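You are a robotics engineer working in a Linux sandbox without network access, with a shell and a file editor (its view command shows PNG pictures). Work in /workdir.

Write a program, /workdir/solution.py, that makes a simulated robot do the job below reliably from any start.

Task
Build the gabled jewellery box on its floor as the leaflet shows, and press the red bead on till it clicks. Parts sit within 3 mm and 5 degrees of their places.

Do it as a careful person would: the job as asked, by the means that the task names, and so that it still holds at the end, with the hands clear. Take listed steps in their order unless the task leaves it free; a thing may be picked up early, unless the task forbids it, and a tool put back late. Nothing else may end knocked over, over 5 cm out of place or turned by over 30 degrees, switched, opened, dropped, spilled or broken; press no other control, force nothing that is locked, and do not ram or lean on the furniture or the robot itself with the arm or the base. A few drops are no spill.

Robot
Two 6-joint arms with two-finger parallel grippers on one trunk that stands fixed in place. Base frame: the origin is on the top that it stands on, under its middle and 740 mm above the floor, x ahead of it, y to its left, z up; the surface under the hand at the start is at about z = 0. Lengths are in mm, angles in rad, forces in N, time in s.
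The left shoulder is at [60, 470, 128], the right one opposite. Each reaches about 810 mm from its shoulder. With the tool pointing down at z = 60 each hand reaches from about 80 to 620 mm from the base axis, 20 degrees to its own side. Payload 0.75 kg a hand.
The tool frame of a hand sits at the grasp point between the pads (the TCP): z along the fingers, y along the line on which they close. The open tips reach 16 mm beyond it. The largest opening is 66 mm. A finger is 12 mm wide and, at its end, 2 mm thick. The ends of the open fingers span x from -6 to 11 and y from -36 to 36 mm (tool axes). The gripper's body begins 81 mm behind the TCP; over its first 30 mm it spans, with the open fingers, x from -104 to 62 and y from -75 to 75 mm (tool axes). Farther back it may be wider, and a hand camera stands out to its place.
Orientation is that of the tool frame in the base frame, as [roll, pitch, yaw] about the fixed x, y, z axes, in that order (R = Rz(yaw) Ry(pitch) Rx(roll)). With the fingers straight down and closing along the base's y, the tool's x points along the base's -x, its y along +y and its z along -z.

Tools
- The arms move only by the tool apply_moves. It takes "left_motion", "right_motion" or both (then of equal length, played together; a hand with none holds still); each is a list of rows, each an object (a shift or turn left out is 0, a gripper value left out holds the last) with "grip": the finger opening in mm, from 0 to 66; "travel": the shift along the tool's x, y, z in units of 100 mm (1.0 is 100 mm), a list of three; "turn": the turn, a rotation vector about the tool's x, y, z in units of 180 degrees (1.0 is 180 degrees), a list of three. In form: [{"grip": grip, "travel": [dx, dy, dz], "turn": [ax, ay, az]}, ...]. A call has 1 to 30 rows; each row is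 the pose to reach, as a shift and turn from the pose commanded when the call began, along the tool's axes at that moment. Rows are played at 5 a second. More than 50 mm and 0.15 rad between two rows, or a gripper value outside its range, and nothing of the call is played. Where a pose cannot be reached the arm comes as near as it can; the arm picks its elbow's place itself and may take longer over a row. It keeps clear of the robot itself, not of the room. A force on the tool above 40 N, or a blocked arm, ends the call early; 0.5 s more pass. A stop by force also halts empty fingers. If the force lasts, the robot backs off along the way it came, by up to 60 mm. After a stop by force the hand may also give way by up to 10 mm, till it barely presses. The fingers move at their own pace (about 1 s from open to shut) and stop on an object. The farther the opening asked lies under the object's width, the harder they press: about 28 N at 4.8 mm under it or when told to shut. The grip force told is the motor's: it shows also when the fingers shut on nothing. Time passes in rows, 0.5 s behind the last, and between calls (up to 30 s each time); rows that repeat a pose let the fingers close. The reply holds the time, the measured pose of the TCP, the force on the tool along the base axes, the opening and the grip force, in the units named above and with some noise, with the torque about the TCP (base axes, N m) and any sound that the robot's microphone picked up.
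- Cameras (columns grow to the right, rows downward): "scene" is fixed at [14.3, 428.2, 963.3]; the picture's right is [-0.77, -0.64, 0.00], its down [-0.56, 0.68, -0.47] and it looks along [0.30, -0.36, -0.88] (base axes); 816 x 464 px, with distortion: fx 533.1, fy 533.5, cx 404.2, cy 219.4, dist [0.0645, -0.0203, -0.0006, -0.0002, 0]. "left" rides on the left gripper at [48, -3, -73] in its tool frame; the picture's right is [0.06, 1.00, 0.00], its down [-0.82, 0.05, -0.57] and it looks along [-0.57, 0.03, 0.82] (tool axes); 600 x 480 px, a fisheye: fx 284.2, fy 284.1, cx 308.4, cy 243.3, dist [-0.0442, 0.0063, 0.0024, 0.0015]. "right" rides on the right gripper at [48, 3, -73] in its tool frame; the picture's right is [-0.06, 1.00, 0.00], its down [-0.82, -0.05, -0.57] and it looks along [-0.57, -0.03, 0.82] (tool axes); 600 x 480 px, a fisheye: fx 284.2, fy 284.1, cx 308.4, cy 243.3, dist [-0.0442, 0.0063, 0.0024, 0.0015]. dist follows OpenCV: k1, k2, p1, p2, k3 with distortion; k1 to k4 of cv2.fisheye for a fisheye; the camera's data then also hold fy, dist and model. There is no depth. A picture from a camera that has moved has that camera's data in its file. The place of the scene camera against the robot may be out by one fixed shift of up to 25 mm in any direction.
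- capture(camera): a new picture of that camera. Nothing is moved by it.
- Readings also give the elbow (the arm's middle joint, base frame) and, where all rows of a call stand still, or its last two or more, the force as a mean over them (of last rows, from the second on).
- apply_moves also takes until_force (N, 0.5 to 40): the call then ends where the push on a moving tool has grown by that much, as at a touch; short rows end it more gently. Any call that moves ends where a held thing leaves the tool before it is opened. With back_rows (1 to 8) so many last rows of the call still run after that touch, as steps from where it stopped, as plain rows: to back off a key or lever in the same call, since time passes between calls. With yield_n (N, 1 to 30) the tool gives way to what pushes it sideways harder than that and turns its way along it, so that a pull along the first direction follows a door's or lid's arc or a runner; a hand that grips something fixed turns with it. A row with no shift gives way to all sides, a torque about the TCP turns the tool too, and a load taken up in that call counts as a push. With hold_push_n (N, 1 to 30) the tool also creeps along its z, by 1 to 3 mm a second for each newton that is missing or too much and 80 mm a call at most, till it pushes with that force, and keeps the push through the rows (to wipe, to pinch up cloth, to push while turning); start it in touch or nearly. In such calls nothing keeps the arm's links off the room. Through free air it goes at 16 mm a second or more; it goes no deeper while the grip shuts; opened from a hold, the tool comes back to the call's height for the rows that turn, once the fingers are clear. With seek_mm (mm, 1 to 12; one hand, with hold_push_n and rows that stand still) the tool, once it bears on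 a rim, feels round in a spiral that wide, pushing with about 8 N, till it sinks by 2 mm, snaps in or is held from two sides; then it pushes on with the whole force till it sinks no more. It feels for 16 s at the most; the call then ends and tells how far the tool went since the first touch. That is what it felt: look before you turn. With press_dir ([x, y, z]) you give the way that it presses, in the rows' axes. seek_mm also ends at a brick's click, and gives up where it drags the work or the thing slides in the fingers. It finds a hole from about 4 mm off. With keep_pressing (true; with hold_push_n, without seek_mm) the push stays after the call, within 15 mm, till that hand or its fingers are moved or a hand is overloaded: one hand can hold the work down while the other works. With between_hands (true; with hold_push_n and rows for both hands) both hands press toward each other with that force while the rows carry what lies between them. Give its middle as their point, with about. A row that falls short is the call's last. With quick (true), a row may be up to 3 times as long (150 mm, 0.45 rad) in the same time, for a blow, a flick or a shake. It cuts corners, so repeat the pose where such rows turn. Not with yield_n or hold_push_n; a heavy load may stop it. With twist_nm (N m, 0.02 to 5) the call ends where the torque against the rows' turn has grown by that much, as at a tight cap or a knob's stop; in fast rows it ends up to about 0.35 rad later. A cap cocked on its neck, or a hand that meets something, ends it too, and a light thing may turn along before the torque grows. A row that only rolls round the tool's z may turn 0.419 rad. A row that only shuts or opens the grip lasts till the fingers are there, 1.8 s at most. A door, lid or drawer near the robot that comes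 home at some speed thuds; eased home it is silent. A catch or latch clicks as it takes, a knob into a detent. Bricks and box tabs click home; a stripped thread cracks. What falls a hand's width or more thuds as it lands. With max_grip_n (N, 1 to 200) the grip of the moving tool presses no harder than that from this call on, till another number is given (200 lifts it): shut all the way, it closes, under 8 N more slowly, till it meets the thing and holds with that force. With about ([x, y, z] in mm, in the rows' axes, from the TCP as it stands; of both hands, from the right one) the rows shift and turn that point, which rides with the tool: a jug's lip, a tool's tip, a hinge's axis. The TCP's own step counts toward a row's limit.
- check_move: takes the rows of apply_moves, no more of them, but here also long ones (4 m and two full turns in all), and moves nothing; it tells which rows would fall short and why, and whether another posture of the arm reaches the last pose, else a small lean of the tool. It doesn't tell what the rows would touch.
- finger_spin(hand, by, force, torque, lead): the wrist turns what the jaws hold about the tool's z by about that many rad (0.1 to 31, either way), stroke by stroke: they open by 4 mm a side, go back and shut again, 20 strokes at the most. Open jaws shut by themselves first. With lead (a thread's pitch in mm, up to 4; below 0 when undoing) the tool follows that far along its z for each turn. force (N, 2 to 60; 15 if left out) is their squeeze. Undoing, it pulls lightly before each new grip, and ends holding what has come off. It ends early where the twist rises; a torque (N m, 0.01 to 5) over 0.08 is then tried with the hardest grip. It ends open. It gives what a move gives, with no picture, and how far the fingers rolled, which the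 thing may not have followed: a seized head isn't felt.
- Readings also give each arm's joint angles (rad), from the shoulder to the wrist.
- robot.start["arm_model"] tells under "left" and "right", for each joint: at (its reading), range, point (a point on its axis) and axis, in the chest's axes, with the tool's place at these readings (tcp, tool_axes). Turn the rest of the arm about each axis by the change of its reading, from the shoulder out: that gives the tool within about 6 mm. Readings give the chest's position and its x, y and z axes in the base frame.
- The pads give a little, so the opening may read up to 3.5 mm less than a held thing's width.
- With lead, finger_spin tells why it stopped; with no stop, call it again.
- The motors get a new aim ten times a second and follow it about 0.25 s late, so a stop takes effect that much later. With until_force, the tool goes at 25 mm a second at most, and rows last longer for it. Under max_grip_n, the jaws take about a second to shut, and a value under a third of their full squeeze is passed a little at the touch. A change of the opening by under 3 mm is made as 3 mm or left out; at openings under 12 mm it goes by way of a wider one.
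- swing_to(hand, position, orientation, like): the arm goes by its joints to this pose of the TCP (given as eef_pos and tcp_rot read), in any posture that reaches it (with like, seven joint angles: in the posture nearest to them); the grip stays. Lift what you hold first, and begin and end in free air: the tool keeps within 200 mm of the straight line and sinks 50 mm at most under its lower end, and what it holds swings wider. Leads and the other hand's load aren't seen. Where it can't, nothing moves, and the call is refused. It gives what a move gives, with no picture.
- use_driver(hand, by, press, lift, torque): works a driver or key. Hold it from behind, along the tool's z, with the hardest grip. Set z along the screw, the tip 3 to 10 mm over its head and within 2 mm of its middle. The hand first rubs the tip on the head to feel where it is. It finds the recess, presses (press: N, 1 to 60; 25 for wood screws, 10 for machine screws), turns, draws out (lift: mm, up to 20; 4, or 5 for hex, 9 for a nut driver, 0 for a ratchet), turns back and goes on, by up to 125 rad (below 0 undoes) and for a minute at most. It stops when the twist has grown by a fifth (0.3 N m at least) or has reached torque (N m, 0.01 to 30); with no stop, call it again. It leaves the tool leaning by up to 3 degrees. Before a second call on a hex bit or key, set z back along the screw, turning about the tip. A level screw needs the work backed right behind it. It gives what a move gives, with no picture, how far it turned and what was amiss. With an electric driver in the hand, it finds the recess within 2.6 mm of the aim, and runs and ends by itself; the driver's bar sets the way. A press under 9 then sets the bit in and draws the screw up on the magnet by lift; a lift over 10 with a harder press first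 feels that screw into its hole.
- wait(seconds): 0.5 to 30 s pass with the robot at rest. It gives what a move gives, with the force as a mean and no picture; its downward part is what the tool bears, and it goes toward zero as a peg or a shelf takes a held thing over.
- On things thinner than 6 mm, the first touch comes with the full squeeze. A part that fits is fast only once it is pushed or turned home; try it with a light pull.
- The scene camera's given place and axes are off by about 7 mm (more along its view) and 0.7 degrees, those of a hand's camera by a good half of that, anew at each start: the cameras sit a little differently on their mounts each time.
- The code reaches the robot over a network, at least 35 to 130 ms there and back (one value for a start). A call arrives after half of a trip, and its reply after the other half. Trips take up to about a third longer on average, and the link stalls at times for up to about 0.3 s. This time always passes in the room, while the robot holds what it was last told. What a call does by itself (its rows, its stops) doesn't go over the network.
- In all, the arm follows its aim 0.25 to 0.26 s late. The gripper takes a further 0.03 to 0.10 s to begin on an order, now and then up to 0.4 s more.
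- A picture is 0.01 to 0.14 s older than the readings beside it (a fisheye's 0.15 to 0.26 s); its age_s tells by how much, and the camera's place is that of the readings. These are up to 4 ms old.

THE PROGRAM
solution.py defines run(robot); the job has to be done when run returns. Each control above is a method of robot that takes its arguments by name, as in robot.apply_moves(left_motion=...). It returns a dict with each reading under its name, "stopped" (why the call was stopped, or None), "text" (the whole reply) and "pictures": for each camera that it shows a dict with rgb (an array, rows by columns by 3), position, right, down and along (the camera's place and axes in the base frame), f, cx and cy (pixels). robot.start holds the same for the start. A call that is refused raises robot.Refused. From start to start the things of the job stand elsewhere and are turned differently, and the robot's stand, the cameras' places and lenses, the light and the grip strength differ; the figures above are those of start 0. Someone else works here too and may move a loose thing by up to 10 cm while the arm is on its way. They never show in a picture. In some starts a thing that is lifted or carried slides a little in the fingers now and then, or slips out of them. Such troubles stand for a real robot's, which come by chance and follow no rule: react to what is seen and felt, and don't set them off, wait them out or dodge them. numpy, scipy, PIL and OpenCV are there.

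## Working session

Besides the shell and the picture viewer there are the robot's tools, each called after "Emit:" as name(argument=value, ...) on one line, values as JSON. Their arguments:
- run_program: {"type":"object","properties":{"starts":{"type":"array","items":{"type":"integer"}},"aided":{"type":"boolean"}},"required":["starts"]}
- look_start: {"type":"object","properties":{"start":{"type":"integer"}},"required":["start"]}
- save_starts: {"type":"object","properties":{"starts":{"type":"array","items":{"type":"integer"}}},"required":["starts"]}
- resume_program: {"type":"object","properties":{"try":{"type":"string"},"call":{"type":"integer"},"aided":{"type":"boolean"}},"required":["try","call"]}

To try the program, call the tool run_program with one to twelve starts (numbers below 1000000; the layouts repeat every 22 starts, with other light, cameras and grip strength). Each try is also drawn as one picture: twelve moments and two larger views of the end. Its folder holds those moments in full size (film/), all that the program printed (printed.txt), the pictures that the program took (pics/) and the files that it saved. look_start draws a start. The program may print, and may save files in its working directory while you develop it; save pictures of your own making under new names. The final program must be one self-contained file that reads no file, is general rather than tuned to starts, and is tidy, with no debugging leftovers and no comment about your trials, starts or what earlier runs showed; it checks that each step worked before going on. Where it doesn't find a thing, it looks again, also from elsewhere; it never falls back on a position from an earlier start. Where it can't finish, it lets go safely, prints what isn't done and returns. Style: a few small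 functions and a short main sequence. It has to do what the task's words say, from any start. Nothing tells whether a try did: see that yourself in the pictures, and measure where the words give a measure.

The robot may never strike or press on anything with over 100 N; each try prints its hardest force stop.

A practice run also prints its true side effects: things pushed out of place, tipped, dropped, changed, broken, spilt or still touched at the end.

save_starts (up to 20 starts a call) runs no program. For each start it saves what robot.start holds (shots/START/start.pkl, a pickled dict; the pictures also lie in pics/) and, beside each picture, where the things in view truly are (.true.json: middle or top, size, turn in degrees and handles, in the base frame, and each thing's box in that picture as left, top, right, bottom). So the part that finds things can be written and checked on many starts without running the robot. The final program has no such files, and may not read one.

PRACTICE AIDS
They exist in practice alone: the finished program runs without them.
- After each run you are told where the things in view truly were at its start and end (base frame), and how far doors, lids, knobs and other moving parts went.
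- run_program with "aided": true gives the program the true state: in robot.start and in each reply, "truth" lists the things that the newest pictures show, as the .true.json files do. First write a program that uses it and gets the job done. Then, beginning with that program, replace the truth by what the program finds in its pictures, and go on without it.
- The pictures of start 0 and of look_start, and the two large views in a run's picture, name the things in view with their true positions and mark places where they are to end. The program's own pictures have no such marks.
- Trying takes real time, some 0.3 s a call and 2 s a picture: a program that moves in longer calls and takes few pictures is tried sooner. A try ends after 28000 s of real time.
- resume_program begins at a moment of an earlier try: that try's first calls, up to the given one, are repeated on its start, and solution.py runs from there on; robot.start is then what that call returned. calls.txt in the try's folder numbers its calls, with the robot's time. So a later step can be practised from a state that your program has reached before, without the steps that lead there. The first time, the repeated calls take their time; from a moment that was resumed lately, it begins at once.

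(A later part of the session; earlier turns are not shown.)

```bash
cd /workdir && cat src/40_arm.py src/50_plan.py
```

```text
# ---------------------------------------------------------------- the arms

UPPER_ARM, FOREARM, HAND, BEND = 305.85, 300., 199.7, 0.196
LOWEST = np.array([-2.9, -1.7, 0.1, -2.9, 0.05, -2.9])
HIGHEST = np.array([2.9, 1.17, 3.0, 2.9, 2.1, 2.9])
STIFFNESS = 1000. * np.array([82, 250, 250, 58, 105, 12])
RUN_UP = np.array([(-2, 4, 20), (-5, 11, 28), (-5, 11, 28), (-3, 6, 20), (-1, 1.5, 13), (0, 0, 8), (0, 0, 7), (0, 0, 7),
                   (0, 0, 3.5), (0, 0, 0)])
SLEEVE = lathe(*[(38, z) for z in range(-30, 340, 20)], sides=10)
CALIBRATION_SPREAD = np.array([80, 80, 6, 0.03, 0.03, 0.2] + [0.05] * 6 + [4, 4, 4, 0.008, 0.008, 0.008])


def chain(q):
    """Elbow, wrist and tool pose, seen from the shoulder."""
    angle = np.moveaxis(np.degrees(q), -1, 0)
    waist = turn(Z, angle[0])
    forearm = waist @ turn(Y, angle[1] + angle[2])
    R = forearm @ turn(Z, angle[3]) @ turn(Y, angle[4]) @ turn(Z, angle[5])
    elbow = (waist @ turn(Y, angle[1] + np.degrees(BEND)))[..., 2] * UPPER_ARM
    wrist = elbow + forearm[..., 2] * FOREARM
    return elbow, wrist, pose(R, wrist + R[..., 2] * HAND)


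def solve_chain(T):
    """Joint angles for tool poses seen from the shoulder."""
    wrist = T[..., :3, 3] - HAND * T[..., :3, 2]
    span = norm(wrist, axis=-1)
    fold = np.arccos(np.clip((span ** 2 - UPPER_ARM ** 2 - FOREARM ** 2) / (2 * UPPER_ARM * FOREARM), -1, 1))
    lean = np.arccos(wrist[..., 2] / span) - np.arctan2(FOREARM * np.sin(fold), UPPER_ARM + FOREARM * np.cos(fold))
    waist = np.arctan2(wrist[..., 1], wrist[..., 0])
    W = np.swapaxes(turn(Z, np.degrees(waist)) @ turn(Y, np.degrees(lean + fold)), -1, -2) @ T[..., :3, :3]
    return np.stack([waist, lean - BEND, fold + BEND, np.arctan2(W[..., 1, 2], W[..., 0, 2]),
                     np.arccos(np.clip(W[..., 2, 2], -1, 1)), np.arctan2(W[..., 2, 1], -W[..., 2, 0])], -1)


def sag_and_friction(q):
    """How far the motors' aim has to lie beyond q for the arm's weight, and to make a joint move."""
    elbow, wrist, tool = chain(q)
    load = norm((elbow + wrist + 0.5 * tool[:3, 3])[:2]) / 1000
    return np.radians([(0, -1.4 * load, -0.6, 0, -0.1, 0), (0.3, 0.15 + 0.7 * load, 0.5, 0.2, 0.2, 0.2)])


def droop(q, heading):
    sag, friction = sag_and_friction(q)
    return sag + friction * heading


def give(q, force):
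    """How far the motors' aim has to lie beyond q for the tool to push with a force."""
    slopes = (chain(q + 1e-5 * np.eye(6))[2] - chain(q)[2])[:, :3, 3] / 1e-5
    return slopes @ force / STIFFNESS


class Trouble(Exception):
    """A part of the work did not go as planned."""


class Arm:
    """One arm. Its readings differ from the truth by a calibration that it learns from its own pictures."""

    def __init__(self, robot, side):
        self.robot, self.side, self.sign = robot, side, 1 if side == 'left' else -1
        self.shoulder = pose(p=(60, 470 * self.sign, 128))
        self.mirror = np.array([-self.sign, 1, 1, -self.sign, 1, -self.sign])
        self.heading, self.bias, self.pushing, self.clicked = np.zeros(6), 0, False, False
        self.read(robot.start)
        self.aim = self.q
        self.mount = inv(self.shoulder @ chain(self.q)[2]) @ picture_pose(robot.start['pictures'][side])
        self.errors, self.sightings = np.zeros(18), []
        self.load = self.grasp = None

    def read(self, reply):
        R = Rotation.from_euler('xyz', reply[self.side + '_tcp_rot']).as_matrix()
        self.q = solve_chain(inv(self.shoulder) @ pose(R, reply[self.side + '_eef_pos']))
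        self.gap, self.force = reply[self.side + '_finger_gap'], np.array(reply[self.side + '_wrist_force'])
        self.clicked |= any(sound in reply.get('text', '') for sound in ('click', 'snap'))
        return reply

    def moved(self, reply, aim):
        """Takes note of a motion's reply; a call that is cut short leaves the aim where the tool is."""
        self.read(reply)
        self.aim = aim
        if reply['stopped'] or 'out of reach' in reply['text']:
            self.aim, self.heading, self.pushing = self.q, np.zeros(6), False
            raise Trouble(reply['stopped'] or f'the {self.side} arm fell short')
        return reply

    def root(self, errors=None):
        return pose(p=(-350, 70, 0)) @ self.shoulder @ twist((self.errors if errors is None else errors)[:6])

    def tool(self, q=None, errors=None):
        errors = self.errors if errors is None else errors
        return self.root(errors) @ chain((self.q if q is None else q) + errors[6:12])[2]

    def camera(self, q=None, errors=None):
        errors = self.errors if errors is None else errors
        return self.tool(q, errors) @ self.mount @ twist(errors[12:])

    def joints(self, T):
        return solve_chain(inv(self.root()) @ T) - self.errors[6:12]

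    def learn(self, view):
        """Refits the calibration with the camera's pose that a view has given."""
        variance = inv(view.information + np.diag([1e-3] * 3 + [10] * 3)) + np.diag([0.15] * 3 + [3e-6] * 3)
        self.sightings.append((view.q, inv(view.T), np.linalg.cholesky(inv(variance)).T))
        q, seen, weights = (np.array(column) for column in zip(*self.sightings))

        def misfit(errors):
            miss = np.einsum('nij,nj->ni', weights, untwist(seen @ self.camera(q, errors)))
            miss /= (1 + (miss * miss).sum(1, keepdims=True) / 20) ** 0.25
            return np.r_[miss.ravel(), errors / CALIBRATION_SPREAD]
        self.errors = least_squares(misfit, self.errors, x_scale=CALIBRATION_SPREAD, max_nfev=8).x

    def strain(self, q):
        """0 for an easy posture, growing toward full stretch, the joints' ends and a straight wrist; inf beyond."""
        span = (UPPER_ARM + FOREARM) * np.cos((q[..., 2] + min(self.errors[8], 0) - BEND) / 2)
        room = np.minimum(q - LOWEST, HIGHEST - q).min(-1)
        shares = np.stack([(span - 540) / 58, 1 - room / 0.25, (0.65 - q[..., 4]) / 0.4])
        return np.where(shares.max(0) < 1, (np.maximum(shares, 0) ** 2).sum(0), np.inf)

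    def postures(self, T, rise=0):
        """The joint angles for tool poses, and the strain of moving between them and poses higher by rise."""
        q, raised = self.joints(T), self.joints(shifted(T, rise * Z))
        return q, np.where(np.abs(raised - q).max(-1) < 1, np.maximum(self.strain(q), self.strain(raised)), np.inf)

    def swing(self, q):
        """Goes straight through joint space to q, in halves where the whole way is refused."""
        heading = np.clip(self.heading + (q - self.q) / 0.01, -1, 1)
        aim = q + droop(q, heading)
        T = self.shoulder @ chain(aim)[2]
        try:
            reply = self.robot.swing_to(hand=self.side, position=T[:3, 3].tolist(),
                                        orientation=Rotation.from_matrix(T[:3, :3]).as_euler('xyz').tolist(),
                                        like=np.insert(aim * self.mirror, 2, 0).tolist())
        except self.robot.Refused as refusal:
            if np.abs(q - self.q).max() < 0.3:
                raise Trouble(f'the {self.side} arm cannot swing on: {refusal}') from None
            self.swing((self.q + q) / 2)
            return self.swing(q)
        self.heading = heading
        self.moved(reply, aim)

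    def play(self, aims):
        """Leads the motors' aim through these joint angles, in rows that are short enough."""
        path = [self.aim]
        for aim in aims:
            distance, angle = gap_between(chain(path[-1])[2], chain(aim)[2])
            self.heading = np.clip(self.heading + (aim - path[-1]) / sag_and_friction(aim)[1], -1, 1)
            path += list(np.linspace(path[-1], aim, int(max(distance / 35, angle / 6)) + 2)[1:])
        for k in range(1, len(path), 30):
            steps = untwist(inv(chain(self.aim)[2]) @ chain(np.array(path[k:k + 30]))[2])
            rows = [{'travel': (x[:3] / 100).tolist(), 'turn': (x[3:] / np.pi).tolist()} for x in steps]
            self.moved(self.robot.apply_moves(**{self.side + '_motion': rows}), path[k:k + 30][-1])

    def follow(self, poses, pushes=0):
        """Goes through poses, allowing for sag and friction, and for the forces with which the tool is to push."""
        last, heading, aims = self.q, self.heading, []
        if not self.pushing:
            self.bias = self.aim - last - droop(last, heading)
        for q, push in zip(self.joints(poses), np.broadcast_to(pushes, (len(poses), 3))):
            heading = np.clip(heading + (q - last) / 0.003, -1, 1)
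            aims.append(q + droop(q, heading) + self.bias + give(q, push))
            last = q
        self.pushing = np.any(push)
        self.play(aims)

    def slide(self, T, push=0):
        """Goes along a straight line to T."""
        distance, angle = gap_between(self.tool(), T)
        count = int(min(max(distance / 15, angle / 4) + 1, 30))
        self.follow(between(self.tool(), T, np.arange(1, count + 1) / count), push)

    def aim_for(self, T):
        """The motors' aim for a pose nearby, if sag and friction stay as they are."""
        return self.aim + self.joints(T) - self.q

    def aim_along(self, way):
        """The motors' aim that shifts the tool, and does not turn it."""
        shift = chain(self.joints(shifted(self.tool(), way)))[2] - chain(self.q)[2]
        return solve_chain(shifted(chain(self.aim)[2], shift[..., :3, 3]))

    def outward(self):
        return unit((self.tool() - self.root())[:3, 3] * [1, 1, 0])

    def around(self, aim, offsets):
        """Aims at offsets from an aim, which are given outward from the shoulder, across, and up."""
        T = chain(aim)[2]
        out = unit(T[:3, 3] * [1, 1, 0])
        return solve_chain(shifted(T, offsets @ np.array([out, np.cross(Z, out), Z])))

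    def come_down(self, aim):
        """Backs off, up and aside, and comes in to an aim, so that the joints' friction acts alike each time."""
        self.play([self.aim_along(12 * Z), *self.around(aim, RUN_UP)])

    def sink(self, way):
        self.play(self.aim_along(np.outer((0.3, 0.6, 0.85, 1), way)))

    def stir(self, way, radius):
        """Goes round in a spiral about an aim that is shifted by way; a part that has caught on a rim slips in."""
        radii, angles = radius * np.r_[np.linspace(0.4, 1, 9), np.linspace(1, 0, 17)], np.arange(26) * np.pi / 3
        self.play(self.around(self.aim_along(way), np.c_[radii * np.sin(angles), radii * np.cos(angles), 0 * radii]))

    def bear(self, force):
        """Lets the blocked tool bear straight down with this force."""
        change = give(self.q, (self.force - force * Z) * [0.5, 0.5, 1])
        self.play(self.aim + np.outer((0.25, 0.5, 0.75, 1), change))
        self.rest()
        sag, friction = sag_and_friction(self.q)
        self.heading = np.clip((self.aim - self.q - sag) / friction, -1, 1)

    def grip(self, opening):
        self.read(self.robot.apply_moves(**{self.side + '_motion': [{'grip': float(opening)}]}))

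    def rest(self, seconds=0.5):
        self.heading = 0.85 * self.heading
        return self.read(self.robot.wait(seconds=seconds))

    def look(self, other, spread=(1, 0.004)):
        picture = self.robot.capture(camera=self.side)['pictures'][self.side]
        view = View(picture, self.camera(), spread, self.hand() + other.hand())
        view.q, view.arm = self.q, self
        return view

    def hand(self):
        return hand_parts(self.tool(), self.gap)

    def forearm(self, q):
        """Points on a sleeve round the forearm."""
        elbow, wrist, _ = chain(q + self.errors[6:12])
        axis = unit(wrist - elbow)
        side = unit(np.cross(axis, Z))
        return apply(self.root() @ pose(np.c_[side, np.cross(axis, side), axis], elbow), SLEEVE)
# ---------------------------------------------------------------- keeping clear

TRUNK = lathe(*[(50, z) for z in range(0, 700, 15)])
PEDESTAL = lathe(*[(110, z) for z in (0, 25)], *[(75, z) for z in range(40, 190, 15)], sides=32)


@functools.cache
def hand_points(gap):
    """Points on a hand, the denser the nearer to the fingertips."""
    points = np.vstack([part.points() for part in hand_parts(pose(), gap)])
    return np.vstack([thinned(points, 13), points[points[:, 2] > -25]])


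class Room:
    """All that one arm has to keep clear of: the parts, the trunk, and the other arm in some postures."""

    def __init__(self, arm, parts, other=None, postures=()):
        robot = [apply(arm.root() @ inv(arm.shoulder), TRUNK)]
        for q in postures:
            robot += [other.forearm(q), apply(other.tool(q), hand_points(round(other.gap)))]
        self.arm, self.robot = arm, cKDTree(np.vstack(robot))
        self.own_base = cKDTree(apply(shifted(arm.root(), -128 * Z), PEDESTAL))
        self.things = cKDTree(np.vstack([part.points() for part in parts]), balanced_tree=False)

    def clearance(self, points, most=26):
        """Distance from points to the table and the things, or to a margin round the robot."""
        near = [tree.query(points, distance_upper_bound=most + margin)[0].min() - margin
                for tree, margin in ((self.things, 0), (self.robot, 25), (self.own_base, 10))]
        return min(*near, points[:, 2].min(), most)

    def clearance_at(self, q, load):
        """The clearance of the forearm and of load, which are points that ride with the tool."""
        return min(self.clearance(apply(self.arm.tool(q), load)), self.clearance(self.arm.forearm(q)))

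    def passable(self, a, b, load, needed):
        """Whether the swing from a to b keeps the needed clearance."""
        way = travel_between(*self.arm.tool(np.array([np.linspace(a, b, 9)[:-1], np.linspace(a, b, 9)[1:]]))).sum()
        qs = np.linspace(a, b, int(way / 14) + 3)[1:]
        return all(self.clearance_at(q, load) > needed(q) for q in RANDOM.permutation(qs))

    def retreats(self, q):
        """Postures farther from the work than q."""
        T = self.arm.tool(q)
        axes = [Z, unit((self.arm.root() - T)[:3, 3] * [1, 1, 0])]
        ways = np.array([(40, 0), (50, 50), (100, 0), (110, 90), (200, 40), (220, 170)]) @ axes
        return np.vstack([self.arm.joints(shifted(T, ways)), q - np.outer((0.12, 0.3, 0.6), np.eye(6)[1])])

    def route(self, goal, load):
        """Postures to swing through in order to get to goal, or None."""
        ends = np.array([self.arm.q, goal])
        tools, clear = self.arm.tool(ends), np.array([self.clearance_at(q, load) for q in ends])
        detours = ends.mean(0) + RANDOM.standard_normal((8, 6)) * 0.4 - 0.5 * np.eye(6)[1]
        stops = np.vstack([self.retreats(ends[0]), self.retreats(ends[1]), detours])
        stops = np.vstack([ends, stops[((LOWEST < stops) & (stops < HIGHEST)).all(1)]])
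        for least, growth in ((25, 0.15), (12, 0.15), (8, 0.04)):
            def needed(q):
                return min(least, *(clear + growth * travel_between(tools, self.arm.tool(q)))) - 2
            route = clear[1] > 0 and shortest_way(stops, lambda a, b: self.passable(a, b, load, needed))
            if route:
                return route
        return None


def travel_between(A, B):
    """About how far the farthest point of a hand goes between two tool poses."""
    distance, degrees = gap_between(A, B)
    return distance + 2 * degrees


def shortest_way(stops, passable):
    """The shortest chain of passable steps from the first of the stops to the second, or None."""
    costs, proven = np.abs(stops - stops[:, None]).max(2) + 0.5, set()
    while True:
        before, way = dijkstra(costs, indices=0, return_predecessors=True)[1], [1]
        while way[0] > 0:
            way.insert(0, before[way[0]])
        if way[0] < 0:
            return None
        for step in itertools.pairwise(way):
            if step not in proven and not passable(*stops[list(step)]):
                costs[step] = 0
                break
            proven.add(step)
        else:
            return list(stops[way[1:]])


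# ---------------------------------------------------------------- choosing grasps

PAD = np.array([2., 0., 9.])
AROUND = [turn(Z, degrees) @ X for degrees in range(0, 180, 30)]
PINCHES = {'post': [((0, 0, z), axis, 16) for z in (52, 64) for axis in (X, Y)],
           'long wall': [((0, 0, 60), X, 5)], 'short wall': [((0, 0, 60), X, 5)], 'insert': [((0, 0, 42), X, 7)],
           'frame': [((0, 0, 19), X, 16)], 'gable': [((0, 0, 28), X, 5)], 'panel': [((3, 0, 16), Y, 22)],
           'beam': [((0, 0, 10.5), X, 17)] + [((0, 0, 20), axis, 5) for axis in AROUND],
           'bead': [((0, 0, 9), axis, 16) for axis in AROUND]}
LIFT, SLACK = 45., 12


@functools.cache
def grasps(kind):
    """Poses of the tool, in a part's frame, in which the pads pinch it and the hand clears it; and their widths."""
    found = []
    for (point, axis, width), s in itertools.product(PINCHES[kind], SIGNS):
        upright = np.c_[np.cross(s * axis, -Z), s * axis, -Z]
        found += [(T, width) for T in pose(upright @ turn(Y, np.arange(-120, 121, 5)), point) @ pose(p=-PAD)
                  if SHAPES[kind].depth(apply(T, hand_points(width + 3))).max() < -1]
    return [np.array(column) for column in zip(*found)]


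def awkwardness(T):
    """Grows as the hand's camera comes to lie above the fingers, where they hide what is under them."""
    return 2 * np.maximum(T[..., 2, 0], 0) + 0.5 * np.maximum(T[..., 2, 2] + 0.6, 0)


class Plan:
    """How one arm takes a part and where it puts it; the grasp is the tool's pose in the part's frame."""

    def __init__(self, arm, part, grasp, width, goal, cost):
        self.arm, self.part, self.grasp, self.width, self.goal, self.cost = arm, part, grasp, width, goal, cost
        self.final = True


def tightness(room, T, q, rise, width):
    """Grows as the open hand comes near to something on its way down to T; inf if it is too near."""
    hand = hand_points(width + SLACK)
    tips, rest = hand[hand[:, 2] > -5], hand[hand[:, 2] <= -5]
    near = min(room.clearance(apply(T, rest), 14), room.clearance(apply(T, tips), 10) + 4)
    if near > 4.5:
        above = np.vstack([apply(shifted(T, height * Z), hand) for height in (12, 30, rise)])
        near = min(near, room.clearance(above, 14), room.clearance(room.arm.forearm(q)) - 10)
    return (max(14 - near, 0) / 8) ** 2 if near > 4.5 else np.inf


def direct_plan(rooms, part, goals, rise):
    """The easiest plan that takes a part to one of some equivalent goals in one grasp, or None."""
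    (held, widths), best, least = grasps(part.kind), None, np.inf
    starts, ends = part.T @ held, goals[:, None] @ held
    for room in rooms:
        (q_start, taking), (q_end, putting) = room.arm.postures(starts, LIFT), room.arm.postures(ends, rise)
        costs = taking + 0.1 * awkwardness(starts) + putting + awkwardness(ends) + 6 * (widths < widths.max())
        at_start = functools.cache(lambda k: tightness(room, starts[k], q_start[k], LIFT, widths[k]))
        for g, k in zip(*np.unravel_index(np.argsort(costs, None)[:300], costs.shape)):
            if costs[g, k] + 0.1 < least and costs[g, k] + at_start(k) + 0.1 < least:
                cost = costs[g, k] + at_start(k) + tightness(room, ends[g, k], q_end[g, k], rise, widths[k])
                if cost < least:
                    best, least = Plan(room.arm, part, held[k], widths[k], goals[g], cost), cost
    return best


def resting_places(part, room):
    """Poses in which a part would stand flat and free, on the board or on the table before it."""
    spots = np.mgrid[-230:101:25, -250:301:25].reshape(2, -1).T
    places = np.array([at(x, y, 0, degrees) for x, y in spots for degrees in range(0, 360, 30)])
    levels = ground(apply(places, block(*zip(part.shape.low - 5, part.shape.high + 5))))
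    places[:, 2, 3] = levels[:, 0] - part.shape.low[2]
    places = places[(np.ptp(levels, axis=1) == 0) & (levels[:, 0] <= BOARD_TOP)]
    near = room.things.query(apply(shifted(places, 12 * Z), thinned(part.shape.points, 14)), distance_upper_bound=11.5)
    return places[np.isinf(near[0]).all(1)]


def plan_by_way_of_table(rooms, part, goals, rise):
    """A plan that puts a part down where an arm can take it anew for its goal, or None."""
    held, places = grasps(part.kind)[0], resting_places(part, rooms[0])
    held = held[::len(held) // 40 + 1]
    ends = goals[:, None] @ held
    first, second = np.full((2, len(places)), np.inf)
    for arm in (room.arm for room in rooms):
        there = arm.postures(places[:, None] @ held, LIFT)[1] + 0.5 * awkwardness(places[:, None] @ held)
        first = np.minimum(first, (there + arm.postures(part.T @ held, LIFT)[1]).min(1))
        second = np.minimum(second, (there + (arm.postures(ends, rise)[1] + awkwardness(ends)).min(0)).min(1))
    found = []
    for k in np.argsort(first + second)[:60]:
        plan = first[k] + second[k] < np.inf and direct_plan(rooms, part, places[k][None], LIFT)
        onward = plan and direct_plan(rooms, new_part(part.kind, places[k]), goals, rise)
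        if onward:
            plan.cost, plan.final = plan.cost + onward.cost, False
            found.append(plan)
        if len(found) > 3:
            break
    return min(found, key=lambda plan: plan.cost, default=None)


# ---------------------------------------------------------------- choosing viewpoints

def viewpoints(arm, room, target, points, parts, others):
    """Postures, best first, from which an arm's camera sees points near a target, across the views from others."""
    azimuth, tilt, away = (a.ravel() for a in np.meshgrid(range(-180, 180, 10), range(5, 85, 10), (80, 120, 170, 240)))
    T = pose(pointing(azimuth, tilt), target) @ pose(p=-away[:, None] * Z)
    q, strain = arm.postures(T)
    eyes = (T @ arm.mount)[:, :3, 3]
    sight = unit(target - eyes)
    costs = 0.3 * strain + norm(target - eyes, axis=1) / 130 + 2 * (sight[:, 2] + 0.5) ** 2
    costs += sum(1.5 * (sight @ unit(target - eye)) ** 2 for eye in others)
    found = []
    for k in np.argsort(costs)[:np.isfinite(costs).sum()]:
        if len(found) < 25 and room.clearance_at(q[k], hand_points(66)) > 25:
            hidden = trace(parts, eyes[k], unit(points - eyes[k]))[0] < norm(points - eyes[k], axis=1) - 2
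            found.append((costs[k] + 3 * hidden.mean(), k))
    return [q[k] for _, k in sorted(found)]
```

```bash
cd /workdir && cat src/60_work.py dev/hook.py dev/x_flat.py
```

```text
# ---------------------------------------------------------------- the workshop

PARK = ((250, 480, 270), 0, 0)
SURVEY = [((280, 260, 270), -60, -15), ((280, 300, 200), 40, 0), ((310, 130, 200), -90, 15), ((230, 60, 210), -10, 25),
          ((370, 340, 190), -150, 5), ((370, 100, 190), -75, 45), ((210, 280, 190), 15, 35)]
COUNTS = {'frame': 1, 'insert': 1, 'panel': 2, 'long wall': 2, 'short wall': 2, 'gable': 2, 'beam': 1, 'post': 4, 'bead': 1}
IN_HAND = (2, 0.7, 2, 0.02, 0.08, 0.02)
AT_REST = (4, 4, 1.5, 0.03, 0.03, 0.08)
SURE = 0.4


class Lost(Trouble):
    def __init__(self, part):
        super().__init__(f'the {part.kind} is not where it was')
        self.part = part


class Workshop:
    """The two arms and what is known of the parts."""

    def __init__(self, robot):
        self.arms = [Arm(robot, 'left'), Arm(robot, 'right')]
        self.parts = standing_parts()
        self.fixed, self.unsure, self.in_hand = self.parts[:2], [], None

    def other(self, arm):
        return self.arms[arm is self.arms[0]]

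    def without(self, part):
        return [each for each in self.parts if each is not part]

    # ------------------------------------------------------------ getting about

    def posture(self, arm, place, azimuth, tilt):
        """Joint angles for a pose that is given for the left arm in the robot's base frame."""
        T = pose(pointing(azimuth * arm.sign, tilt), np.multiply(place, (1, arm.sign, 1)))
        return solve_chain(inv(arm.shoulder) @ T)

    def room(self, arm):
        return Room(arm, self.without(arm.load), self.other(arm), [self.other(arm).q])

    def route(self, arm, q):
        load = hand_points(round(arm.gap))
        if arm.load:
            load = np.vstack([load, apply(inv(arm.grasp), thinned(arm.load.shape.points, 8))])
        return self.room(arm).route(q, load)

    def travel(self, arm, q):
        route = self.route(arm, q)
        if route is None:
            raise Trouble(f'no clear way for the {arm.side} arm')
        for q in route:
            arm.swing(q)

    def park(self, arm):
        q = self.posture(arm, *PARK)
        if np.abs(q - arm.q).max() > 0.1:
            self.travel(arm, q)

    # ------------------------------------------------------------ looking

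    def look(self, *arms):
        reply = arms[0].rest()
        for arm in self.arms:
            arm.read(reply)
            if arm.load:
                arm.load.T = arm.tool() @ inv(arm.grasp)
        return [arm.look(self.other(arm)) for arm in arms]

    def calibrate(self):
        """Lets each arm look at the kit from all sides, and learn from it where its hand truly is."""
        views = []
        for arm in self.arms[::-1]:
            arm.swing(self.posture(arm, *PARK))
        for arm in self.arms:
            for stop in SURVEY:
                arm.swing(self.posture(arm, *stop))
                view, = self.look(arm)
                view.spread = np.repeat((60, 0.1) if len(arm.sightings) < 4 else (5, 0.02), 3)
                locate_camera(view, self.parts, 40 if len(arm.sightings) < 2 else 4)
                if view.match > SURE:
                    arm.learn(view)
                    view.expected, view.spread = view.T, np.repeat((0.3, 0.001), 3)
                    views.append(view)
            arm.swing(self.posture(arm, *PARK))
            if len(arm.sightings) < 4:
                raise Trouble(f'the {arm.side} camera does not find the kit')
        return views

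    def survey(self):
        """Views of the whole table from both hands, from somewhat other places each time."""
        views = []
        for arm in self.arms:
            self.park(self.other(arm))
            arm.grip(66)
            for place, azimuth, tilt in SURVEY:
                q = self.posture(arm, place + RANDOM.uniform(-25, 25, 3) + 30 * Z, azimuth + RANDOM.uniform(-15, 15), tilt)
                if arm.strain(q) < np.inf and self.room(arm).clearance_at(q, hand_points(66)) > 25 and self.route(arm, q):
                    self.travel(arm, q)
                    views += self.look(arm)
            self.park(arm)
        fit(views, self.parts, reaches=(5, 3), trusted=self.fixed)
        return views

    def missing(self):
        return [kind for kind, count in COUNTS.items() for _ in range(count - sum(p.kind == kind for p in self.parts))]

    def find_missing(self, views):
        """Forgets the loose parts that the views do not show in their places, and searches for all that are missing."""
        for part in [part for part in self.parts if part not in self.fixed]:
            trial = new_part(part.kind, part.T)
            seen = best_views(views, part, self.without(part), 3)
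            if fit(seen, self.without(part) + [trial], {trial: (own_frame(part), AT_REST)}, (5, 3))[0] < 0.6 * SURE:
                self.parts.remove(part)
        evidence = Evidence(views, self.parts)
        for kind in self.missing():
            part, quality = search(kind, evidence, TABLE)
            if quality > SURE:
                self.parts.append(part)
                self.unsure.append(part)
                evidence.add(part)

    def face(self, arm, room, target, points, parts, others):
        """Brings an arm's camera to a good viewpoint."""
        for q in viewpoints(arm, room, target, points, parts, others):
            if self.route(arm, q):
                return self.travel(arm, q)
        raise Trouble('no place to look from')

    def inspect(self, part):
        """Finds a loose part anew in close views from three sides."""
        arm, views = min(self.arms, key=lambda arm: norm(arm.root()[:3, 3] - part.middle())), []
        self.park(self.other(arm))
        arm.grip(66)
        for _ in range(3):
            self.face(arm, self.room(arm), part.middle(), thinned(part.points(), 10), self.parts, [v.T[:3, 3] for v in views])
            views += self.look(arm)
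        fit(views, self.parts, reaches=(5, 3), trusted=self.fixed)
        found, quality = search(part.kind, Evidence(views, self.without(part)), NEARBY + part.middle() * [1, 1, 0])
        if quality < SURE:
            raise Lost(part)
        if norm(found.middle() - part.middle()) < 12:
            self.unsure.remove(part)
        part.T = found.T

    def locate(self, part, views, frame, spread, props={}):
        """Fits a part that lies near where it was thought to be, with its props; searches wider if that fails."""
        expected, fits = part.T, [(0.6 * SURE, {each: each.T for each in [part, *props]})]
        for wide in (False, True):
            if wide:
                part.T = Evidence(views, self.without(part)).climb(part.shape, frame, expected, 3 * np.array(spread))
            free = {part: (part.T @ inv(expected) @ frame, spread)}
            for each, (seat, play) in props.items():
                each.T, free[each] = seat, (seat, play)
            quality = fit(views, self.parts, free, (12, 8, 5, 3)[wide:], self.fixed)[0]
            fits.append((quality - 0.4 * SURE * wide, {each: each.T for each in free}))
            if quality > SURE:
                break
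        quality, poses = max(fits, key=lambda tried: tried[0])
        for each, T in poses.items():
            each.T = T
        if poses is fits[0][1]:
            raise Lost(part)
        return quality

    def measure(self, arm, step=None, spread=IN_HAND):
        """Finds, with both cameras, how the part lies in the fingers and where the step's supports stand."""
        views = self.look(arm, self.other(arm))
        self.locate(arm.load, views, arm.tool() @ pose(p=PAD), spread, step.props() if step else {})
        arm.grasp = inv(arm.load.T) @ arm.tool()

    def watch(self, arm, part, T, lowest, supports):
        """Brings the other arm's camera to where it sees the part go in at pose T."""
        watcher, there = self.other(arm), new_part(part.kind, T)
        hands = hand_parts(T @ arm.grasp, arm.gap)
        points = np.vstack([thinned(each.points(), 12) for each in [there, *supports]])
        target = there.middle() - 0.25 * np.ptp(there.points()[:, 2]) * Z
        room = Room(watcher, self.parts, arm, arm.joints(between(arm.tool(), lowest @ arm.grasp, [0, 0.5, 1])))
        eye = (T @ arm.grasp @ arm.mount)[:3, 3]
        self.face(watcher, room, target, points, self.without(part) + [there] + hands, [eye])

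    # ------------------------------------------------------------ handling

    def plan(self, step):
        """The easiest plan for a step, if need be one that first puts a part down for a new grasp."""
        parts = [part for part in self.parts if part.kind == step.kind and part not in self.fixed]
        for part in parts:
            while part in self.unsure:
                self.inspect(part)
        for planner in (direct_plan, plan_by_way_of_table):
            plans = [planner([Room(arm, self.without(part)) for arm in self.arms], part, step.goals, step.depth + HOVER)
                     for part in parts]
            if any(plans):
                return min(filter(None, plans), key=lambda plan: plan.cost)
        raise Trouble(f'no {step.kind} within reach')

    def take(self, plan):
        arm, part = plan.arm, plan.part
        self.park(self.other(arm))
        arm.grip(plan.width + SLACK)
        self.travel(arm, arm.joints(shifted(part.T @ plan.grasp, LIFT * Z)))
        planned = part.T
        self.locate(part, self.look(arm), own_frame(part), AT_REST)
        if np.greater(gap_between(planned, part.T), 8).any():
            raise Trouble(f'the {part.kind} has moved')
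        T = part.T @ plan.grasp
        arm.slide(shifted(T, 14 * Z))
        arm.slide(T)
        if gap_between(arm.tool(), T)[0] < 5:
            arm.grip(0)
        if not plan.width - 4.5 < arm.gap < plan.width + 2:
            arm.grip(plan.width + SLACK)
            arm.slide(shifted(T, LIFT * Z))
            raise Lost(part)
        x = untwist(inv(T @ pose(p=PAD)) @ arm.tool() @ pose(p=PAD)) * [1, 0, 1, 0, 1, 0]
        arm.load, arm.grasp = part, plan.grasp @ pose(p=PAD) @ twist(x) @ pose(p=-PAD)
        self.in_hand = plan
        arm.slide(shifted(arm.tool(), LIFT * Z))

    def release(self, plan):
        arm = plan.arm
        arm.load.T, arm.load, self.in_hand = arm.tool() @ inv(arm.grasp), None, None
        arm.grip(plan.width + SLACK)
        arm.slide(shifted(arm.tool(), LIFT * Z))

    def put_down(self, plan):
        arm = plan.arm
        self.travel(arm, arm.joints(shifted(plan.goal @ arm.grasp, LIFT * Z)))
        self.measure(arm)
        arm.slide(shifted(plan.goal @ arm.grasp, 12 * Z))
        arm.slide(shifted(plan.goal @ arm.grasp, -1 * Z))
        self.release(plan)
        self.locate(plan.part, self.look(arm), own_frame(plan.part), AT_REST)

    def line_up(self, arm, step, entry, aside):
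        """Brings the held part to just over its way in."""
        for k in range(10):
            goal = shifted(entry() @ pose(p=aside * X), 3.5 * Z - 0.3 * arm.outward())
            if np.abs(step.misses(arm.load, goal)[:, :2]).max() > 3.5:
                goal = shifted(goal, 7 * Z)
            misses = step.misses(arm.load, goal)
            miss, slack = misses.mean(0), step.slack * (1 + k / 8)
            straight = gap_between(arm.load.T, goal)[1] < 1 + k / 8 and np.ptp(misses, axis=0).max() < 2 * slack
            if straight and np.abs(misses[:, :2]).max() < slack and abs(miss[2]) < 2.5:
                return
            share = 0.7 if norm(miss) < 3 else 1
            arm.come_down(arm.aim_along(share * miss) if straight else arm.aim_for(between(arm.load.T, goal, share) @ arm.grasp))
            self.measure(arm, step, STEADY)

    def enter(self, arm, step, entry, aside):
        """Tries once to get the held part started in its place; comes up again if it does not go."""
        self.line_up(arm, step, entry, aside)
        free = arm.aim
        arm.sink((step.misses(arm.load, entry())[:, 2].mean() - 5) * Z)
        for k in range(4):
            self.measure(arm, step)
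            misses = step.misses(arm.load, entry())
            if misses[:, 2].min() > 2.2:
                return True
            if step.stir and k < 3:
                arm.stir(misses.mean(0) * [1, 1, 0] - 0.7 * arm.outward() - 0.5 * Z, step.stir)
            elif k == 0 and misses[:, 2].min() > 0.8:
                arm.sink(-3 * Z)
            else:
                break
        arm.come_down(free)
        self.measure(arm, step)
        return False

    def put_in(self, plan, step):
        arm, part = plan.arm, plan.part

        def entry():
            return shifted(step.offset() @ plan.goal, step.depth * Z)

        self.travel(arm, arm.joints(shifted(entry(), HOVER * Z) @ arm.grasp))
        self.watch(arm, part, shifted(entry(), 4 * Z), plan.goal, step.props())
        self.measure(arm, step)
        arm.come_down(arm.aim_for(shifted(entry(), 14 * Z) @ arm.grasp))
        self.measure(arm, step, STEADY)
        goal = step.offset() @ plan.goal
        if not any(self.enter(arm, step, entry, aside) for aside in TRIALS):
            raise Trouble(f'the {step.kind} does not go in')
        (self.press if step.kind == 'bead' else self.lower)(arm, step, goal)
        self.release(plan)

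    def press(self, arm, step, goal):
        """Bears straight down on the held part, harder and harder, till it clicks."""
        for force in (6, 10, 14, 18, 22, 25, 28, 30, 32):
            arm.bear(force)
            if arm.clicked and force > 12:
                break
        arm.bear(8)
        arm.bear(2)
        with contextlib.suppress(Lost):
            self.measure(arm, step)

    def lower(self, arm, step, goal):
        """Lets a part that has entered down to its seat in stages, and eases it on where it sticks."""
        stuck, stride = 0, 8
        while stuck < 3:
            miss, free = step.misses(arm.load, goal).mean(0), arm.aim
            if miss[2] > -1.3:
                break
            way = np.r_[0.7 * miss[:2], max(miss[2] - 1.5, -stride)]
            arm.sink(way)
            with contextlib.suppress(Lost):
                self.measure(arm, step)
            left = step.misses(arm.load, goal).mean(0)
            stride = 16
            if left[2] - miss[2] < -0.35 * way[2] and left[2] < -1.3:
                stuck, stride = stuck + 1, 6
                if way[2] < -8:
                    arm.play([(free + arm.aim) / 2])
                arm.stir(left * [1, 1, 0], 4)
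                with contextlib.suppress(Lost):
                    self.measure(arm, step)

    def check(self, plan, step):
        views = self.look(plan.arm, self.other(plan.arm))
        step.part, goal = plan.part, step.offset() @ plan.goal
        plan.part.T = shifted(goal, np.clip(plan.part.T[2, 3] - goal[2, 3] - 3, 0, None) * Z)
        self.locate(plan.part, views, own_frame(plan.part), (2, 2, 3, 0.03, 0.03, 0.05), step.props())
        distance, angle = gap_between(plan.part.T, step.offset() @ plan.goal)
        if distance > 2.4 or angle > 4:
            raise Trouble(f'the {step.kind} is not seated')
        if step.kind in PLAY:
            plan.part.T = goal
            fit(views, self.parts, {plan.part: (goal, np.array(PLAY[step.kind]) * [2, 2, 1, 1, 1, 1])}, (5, 3), self.fixed)
        step.seat = plan.part.T
        self.fixed.append(plan.part)

    def recover(self, trouble):
        """Backs off; forgets a part that has gone astray, and looks for it anew."""
        lost = [trouble.part] if isinstance(trouble, Lost) else []
        if self.in_hand:
            arm = self.in_hand.arm
            arm.grip(0)
            if arm.gap > 1.5:
                return arm.slide(shifted(arm.tool(), HOVER * Z))
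            lost, arm.load, self.in_hand = [arm.load], None, None
            arm.slide(shifted(arm.tool(), LIFT * Z))
        self.parts = [part for part in self.parts if part not in lost]
        if self.missing():
            self.find_missing(self.survey())

    def install(self, step):
        for attempt in range(8):
            try:
                if not self.in_hand:
                    self.take(self.plan(step))
                plan = self.in_hand
                if plan.final:
                    self.put_in(plan, step)
                    return self.check(plan, step)
                self.put_down(plan)
            except Trouble as trouble:
                self.recover(trouble)
        raise Trouble(f'the {step.kind} is not in')


HOVER = 28.
STEADY = (1, 0.7, 1, 0.01, 0.02, 0.01)
TRIALS = (0, 0, 0.7, -0.7, 0, 1.3, -1.3, 0.7, -0.7, 0, 2, -2)


# ================================================================ development hooks
import pickle, time, os, sys, traceback
np.set_printoptions(precision=2, suppress=True, linewidth=220)
DEV = dict(n=0, t=0, k=0, log=[])
LOG = open('log.txt', 'w')
def say(*a):
    print('%4d %5.0f' % (DEV['n'], DEV['t']), *a, file=LOG, flush=True)
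def fmt(x, d=1): return '[' + ' '.join('%.*f' % (d, v) for v in x) + ']'
def dpose(A, B):
    """B against A in world axes"""
    return fmt(B[:3, 3] - A[:3, 3]) + fmt(np.degrees(Rotation.from_matrix(B[:3, :3] @ A[:3, :3].T).as_rotvec()))
class Spy:
    def __init__(s, robot): s._r = robot; s.start = robot.start; s.Refused = robot.Refused
    def __getattr__(s, name):
        f = getattr(s._r, name)
        def call(**kw):
            try: r = f(**kw)
            except Exception as e:
                say('REFUSED', name, e); raise
            DEV['n'] += 1; DEV['t'] = r.get('t', DEV['t'])
            extra = [l for l in r['text'].split('\n') if not any(l.startswith(p) for p in ('t:', 'left_', 'right_', 'chest'))]
            if name != 'capture' and (r['stopped'] or any(w in l for l in extra for w in ('reach', 'sound', 'heard', 'click', 'thud', 'left the', 'short', 'touch', 'slid', 'push'))): say('   >>', name, r['stopped'], ' | '.join(extra)[:400])
            if r.get('truth'): DEV['truth'] = r['truth']
            return r
        return call
def wrap(cls, name, after=None, before=None):
    f = getattr(cls, name)
    def g(*a, **k):
        b = before(*a, **k) if before else None
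        r = f(*a, **k)
        if after: after(r, b, *a, **k)
        return r
    setattr(cls, name, g)
def keep(tag, views, parts):
    DEV['k'] += 1
    rec = dict(tag=tag, n=DEV['n'], parts=[(p.kind, p.T) for p in parts], views=[dict(rgb=cv2.imencode('.png', v.rgb.astype(np.uint8))[1], focus=v.focus, centre=v.centre, lens=v.lens, T=v.T, expected=v.expected, spread=v.spread, size=v.size, side=v.arm.side, q=v.q,
          hands=[(h.shape is PALM, h.T) for h in v.hands], edges={k: v.edges[k] for k in ('found', 'good', 'owner') if k in v.edges} if hasattr(v, 'edges') else {}) for v in views])
    return rec
_locate = Workshop.locate
def locate(self, part, views, frame, spread, supports={}):
    T0 = part.T; before = [(p.kind, p.T) for p in self.parts]; q = -1
    try:
        q = _locate(self, part, views, frame, spread, supports); return q
    finally:
        rec = keep('locate', views, self.parts); rec.update(part=self.parts.index(part), before=before, frame=frame, spread=spread, supports=[self.parts.index(p) for p in supports], props=list(supports.values()), fixed=[self.parts.index(p) for p in self.fixed])
        pickle.dump(rec, open('v%03d.pkl' % DEV['k'], 'wb'))
        step = DEV.get('step'); G = step.goals[gap_between(part.T, step.goals)[1].argmin()] if step else part.T
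        near = step and norm((G - part.T)[:2, 3]) < 40
        say('  v%03d %s q%.2f' % (DEV['k'], part.kind, q), 'd%.1f/%.1f' % gap_between(T0, part.T), ('OFF ' + fmt((apply(part.T, step.foot) - apply(step.offset() @ G, step.foot)).mean(0) - step.depth * Z) + dpose(G, part.T).split(']')[1] + ']') if near else '', ' '.join('%.2f/%.1f' % (v.match, gap_between(v.expected, v.T)[0]) for v in views))
Workshop.locate = locate
def _slid(r, b, arm, T, *a, **k): say('    slide', arm.side[0], 'miss', dpose(T, arm.tool()), 'F', fmt(arm.force, 0), 'gap %.1f' % arm.gap)
def _shifted(r, b, arm, way, *a, **k): say('    shift', arm.side[0], fmt(way), 'miss', dpose(shifted(b, way), arm.tool()), 'F', fmt(arm.force, 0))
wrap(Arm, 'follow', lambda r, b, arm, P, *a: _slid(r, b, arm, P[-1])); wrap(Arm, 'stir', lambda r, b, arm, d, rad: say('    stir', fmt(d), 'F', fmt(arm.force, 0))); wrap(Arm, 'sink', lambda r, b, arm, d: say('    sink', fmt(d), 'F', fmt(arm.force, 0)))
wrap(Arm, 'grip', lambda r, b, arm, o: say('    grip', arm.side[0], o, 'gap %.1f' % arm.gap, 'moved', dpose(b, arm.tool())), lambda arm, o: arm.tool())
def _describe(T):
    z = T[:3, 2]; return 'az%.0f t%.0f' % (np.degrees(np.arctan2(z[1], z[0])), np.degrees(np.arccos(min(1, -z[2]))))
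wrap(Workshop, 'take', None, lambda self, p: say('TAKE', p.part.kind, p.arm.side, fmt(p.part.T[:3, 3], 0), _describe(p.part.T @ p.grasp), '->', fmt(p.goal[:3, 3], 0), _describe(p.goal @ p.grasp), 'cost %.2f' % p.cost, 'cpu %.0f' % time.process_time()))
wrap(Workshop, 'watch', lambda r, b, self, arm, *a: say('  watch', fmt(self.other(arm).camera()[:3, 3], 0), _describe(self.other(arm).tool())))
def _found(r, b, self, views):
    pickle.dump(keep('survey', views, self.parts), open('survey%03d.pkl' % DEV['k'], 'wb'))
    say('found', DEV['k'], ' '.join('%s%s%s' % (p.kind, fmt(p.middle(), 0), fmt(p.T[:3, 2])) for p in self.parts if p not in b), 'missing', self.missing(), 'cpu %.0f' % time.process_time())
wrap(Arm, 'bear', lambda r, b, arm, f: say('    bear', f, 'F', fmt(arm.force, 0), 'moved', dpose(b, arm.tool()), 'gap %.1f' % arm.gap, arm.clicked), lambda arm, f: arm.tool())
_search = search
def search(kind, evidence, spots):
    part, q = _search(kind, evidence, spots)
    if len(evidence.views) < 5:
        pickle.dump(dict(keep('inspect', evidence.views, evidence.parts + [part]), part=len(evidence.parts)), open('v%03d.pkl' % DEV['k'], 'wb'))
        say('  v%03d INSPECT' % DEV['k'], kind, 'q%.2f' % q, fmt(part.middle()), fmt(part.T[:3, 2], 2), 'gain %.0f/%.0f' % (evidence.gain(part), evidence.gain(new_part(kind, part.T @ TWINS[kind])) if kind in TWINS else 0), 'cpu %.0f' % time.process_time())
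    return part, q
wrap(Workshop, 'find_missing', _found, lambda self, views: list(self.parts))
def _stop(t):
    if STOP and not 'left the tool' in str(t): raise RuntimeError(t)
wrap(Workshop, 'recover', None, lambda self, t: (say('TROUBLE', repr(t)[:200], fmt(self.arms[0].tool()[:3, 3], 0), fmt(self.arms[1].tool()[:3, 3], 0)), print(DEV['n'], DEV['step'].kind, repr(t)[:70]), _stop(t)))
MOVES = []
wrap(Arm, 'moved', lambda r, b, arm, reply, aim: MOVES.append((arm.side, aim, arm.q, arm.force, reply[arm.side + '_ft_torque'], arm.heading)))
def snapshot(shop, steps, k):
    ix = lambda p: None if p is None else shop.parts.index(p)
    pickle.dump(dict(n=DEV['n'], k=k, parts=[(p.kind, p.T) for p in shop.parts], fixed=[ix(p) for p in shop.fixed], steps=[ix(s.part) for s in steps], seats=[s.seat for s in steps],
                     arms=[{a: v for a, v in arm.__dict__.items() if a != 'robot'} for arm in shop.arms]), open('state%02d.pkl' % k, 'wb'))
    pickle.dump(MOVES, open('moves.pkl', 'wb')); say('STEP', k, steps[k].kind if k < len(steps) else 'end')
def restore(robot, path):
    s = pickle.load(open(path, 'rb')); shop = Workshop.__new__(Workshop); shop.arms = []
    for d in s['arms']:
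        arm = Arm.__new__(Arm); arm.__dict__.update(d); arm.robot = robot; arm.mirror = np.array([-arm.sign, 1, 1, -arm.sign, 1, -arm.sign]); shop.arms.append(arm)
    shop.parts = [new_part(*p) for p in s['parts']]; shop.fixed = [shop.parts[i] for i in s['fixed']]
    shop.unsure = [p for p in shop.parts if p not in shop.fixed and p.kind in ('insert', 'panel', 'beam', 'bead')]; shop.in_hand = None
    for arm in shop.arms: arm.clicked = arm.pushing = False
    steps = instructions()
    for step, i in zip(steps, s['steps']): step.part = None if i is None else shop.parts[i]
    for k, step in enumerate(steps): step.seat = s['seats'][k] if 'seats' in s else step.part and step.part.T
    DEV['n'] = s['n']
    return shop, steps, s['k']
def run(robot):
    robot = Spy(robot); first = 0
    try:
        if RESUME: shop, steps, first = restore(robot, RESUME)
        else:
            shop, steps = Workshop(robot), instructions()
            views = shop.calibrate(); say('calibrated', ['%.2f' % v.match for v in views], 'cpu %.0f' % time.process_time())
            shop.find_missing(views)
        for k in range(first, LAST):
            snapshot(shop, steps, k); DEV['step'] = steps[k]
            shop.install(steps[k])
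        snapshot(shop, steps, LAST)
        print('done', DEV['n'], DEV['t'])
    except Exception as e:
        say(' <- '.join('%s:%d' % (f.name, f.lineno) for f in traceback.extract_tb(e.__traceback__)[::-1]), repr(e)); print('FAILED', DEV['n'], repr(e))

def shot(shop, tag):
    views = shop.look(*shop.arms); rec = keep(tag, views, shop.parts); rec['part'] = shop.parts.index(DEV['part'])
    pickle.dump(rec, open('v%03d.pkl' % DEV['k'], 'wb')); say('  v%03d' % DEV['k'], tag)
def find(shop, part):
    shop.unsure.append(part)
    try: shop.inspect(part)
    except Lost: say('lost')
def flat_frame(part):
    R = part.T[:3, :3]; u = unit(R[:, 2] * [1, 1, 0]); u = u * np.sign(u[0])
    return pose(np.c_[u, np.cross(Z, u), Z], part.middle())
def down(y, tilt=0, lean=0):
    """tool axes, closing along y, scooping by tilt, leaning about y"""
    return np.c_[np.cross(y, -Z), y, -Z] @ turn(X, tilt) @ turn(Y, lean)
def run(robot):
    robot = Spy(robot); shop, steps, first = restore(robot, RESUME); arm = shop.arms[1]; left = shop.arms[0]
    part = DEV['part'] = shop.parts[7]
    plan = direct_plan([Room(arm, shop.without(part))], part, at(-150, -20, 13)[None], LIFT)
    shop.take(plan); shop.travel(arm, arm.joints(shifted(plan.goal @ arm.grasp, LIFT * Z))); arm.slide(plan.goal @ arm.grasp)
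    arm.slide(plan.goal @ pose(turn(Y, 35)) @ arm.grasp); arm.grip(30); arm.load = shop.in_hand = None; arm.slide(shifted(arm.tool(), 60 * Z))
    part.T = pose(turn(Y, 90), (-148, -20, 14.5)); find(shop, part)
    def watch():
        shop.face(left, Room(left, shop.parts, arm, [arm.q]), part.middle() + 20 * Z, thinned(part.points(), 10), shop.parts + arm.hand(), [])
    for trial, (move, top) in enumerate(((at(-28, 10, 0, 20), 72), (at(-25, -10, 0, -25), 65))):
        if trial:
            shop.travel(arm, arm.joints(shifted(plan.goal @ arm.grasp, LIFT * Z))); arm.slide(plan.goal @ arm.grasp)
            arm.slide(plan.goal @ pose(turn(Y, 35)) @ arm.grasp); arm.grip(30); arm.load = shop.in_hand = None; arm.slide(shifted(arm.tool(), 60 * Z))
            part.T = pose(turn(Y, 90), (-148, -20, 14.5)); find(shop, part)
        for leg in range(2):
            F = flat_frame(part); G = at(-112, 0, F[2, 3]) @ move if leg == 0 else at(-65.5 - 37.5 - 5, 0, F[2, 3])
            T = F @ pose(down(Y), 2.5 * Z) @ pose(p=(-2, 0, -16))
            arm.grip(55); shop.travel(arm, arm.joints(shifted(T, 40 * Z))); arm.slide(shifted(T, 10 * Z)); arm.slide(T, -3 * Z); arm.rest(); say('F', arm.force)
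            say('want', fmt(G[:3, 3]), fmt(G[:3, 0], 2))
            arm.slide(G @ inv(F) @ arm.tool(), -4 * Z + 3 * unit((G - F)[:3, 3])); arm.rest(); say('F', arm.force); arm.slide(arm.tool()); arm.slide(shifted(arm.tool(), 45 * Z))
            part.T = G @ inv(F) @ part.T; find(shop, part); say('got', fmt(flat_frame(part)[:3, 3]), fmt(flat_frame(part)[:3, 0], 2))
        F = flat_frame(part); y0 = F[1, 3]
        def tool(x, z, alpha, gap): return pose(down(X, -alpha) @ turn(Z, 180), (x, y0, z)) @ pose(p=(-2, gap / 2 + 2.5, -16))
        def arc(th, alpha, gap, r=75):
            t = np.radians(th); return tool(-65.5 - r * np.cos(t) - 2.5 * np.sin(t), 12 + r * np.sin(t) + 2.5 * np.cos(t), alpha, gap)
        x0 = F[0, 3] - 37.5 - 8; arm.grip(0)
        shop.travel(arm, arm.joints(tool(x0, 55, 25, 0))); watch(); arm.slide(tool(x0, 24, 25, 0)); arm.slide(tool(x0, 13.5, 25, 0)); shot(shop, 'behind')
        try:
            along = lambda th: np.array([np.cos(np.radians(th)), 0, -np.sin(np.radians(th))])
            arm.slide(arc(0, 25, 0), 1 * X - 0.5 * Z); arm.slide(arc(0, 25, 0), 4 * X); arm.rest(); say('F', arm.force); shot(shop, 'pushed')
            ths = np.arange(0, 41, 4)
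            arm.follow(np.array([arc(th, 25 + th / 2, 0) for th in ths]), np.array([4 * along(th) for th in ths]))
            shot(shop, 'arc 40'); arm.grip(28); shot(shop, 'opened')
            ths = np.linspace(52, top, 5)
            arm.follow(np.array([arc(th, 48, 28) for th in ths]), np.array([3 * along(th) for th in ths]))
            shot(shop, 'top'); arm.slide(arc(top, 48, 28, 78)); shot(shop, 'let fall')
            W = pose(turn(Y, -45), (-65.5 - 1.8, y0, 13.8)); g = pose(down(X) @ turn(Z, 180), (0, 0, 60)) @ pose(p=-PAD)
            arm.slide(W @ g); shot(shop, 'ready'); arm.grip(0); arm.load, arm.grasp = part, inv(W) @ arm.tool(); arm.slide(shifted(arm.tool(), (-10, 0, 30))); shot(shop, 'lifted')
            shop.measure(arm, None, (4, 1, 4, 0.03, 0.1, 0.03))
        except Trouble as t: say(t)
        if arm.gap < 2: break
```

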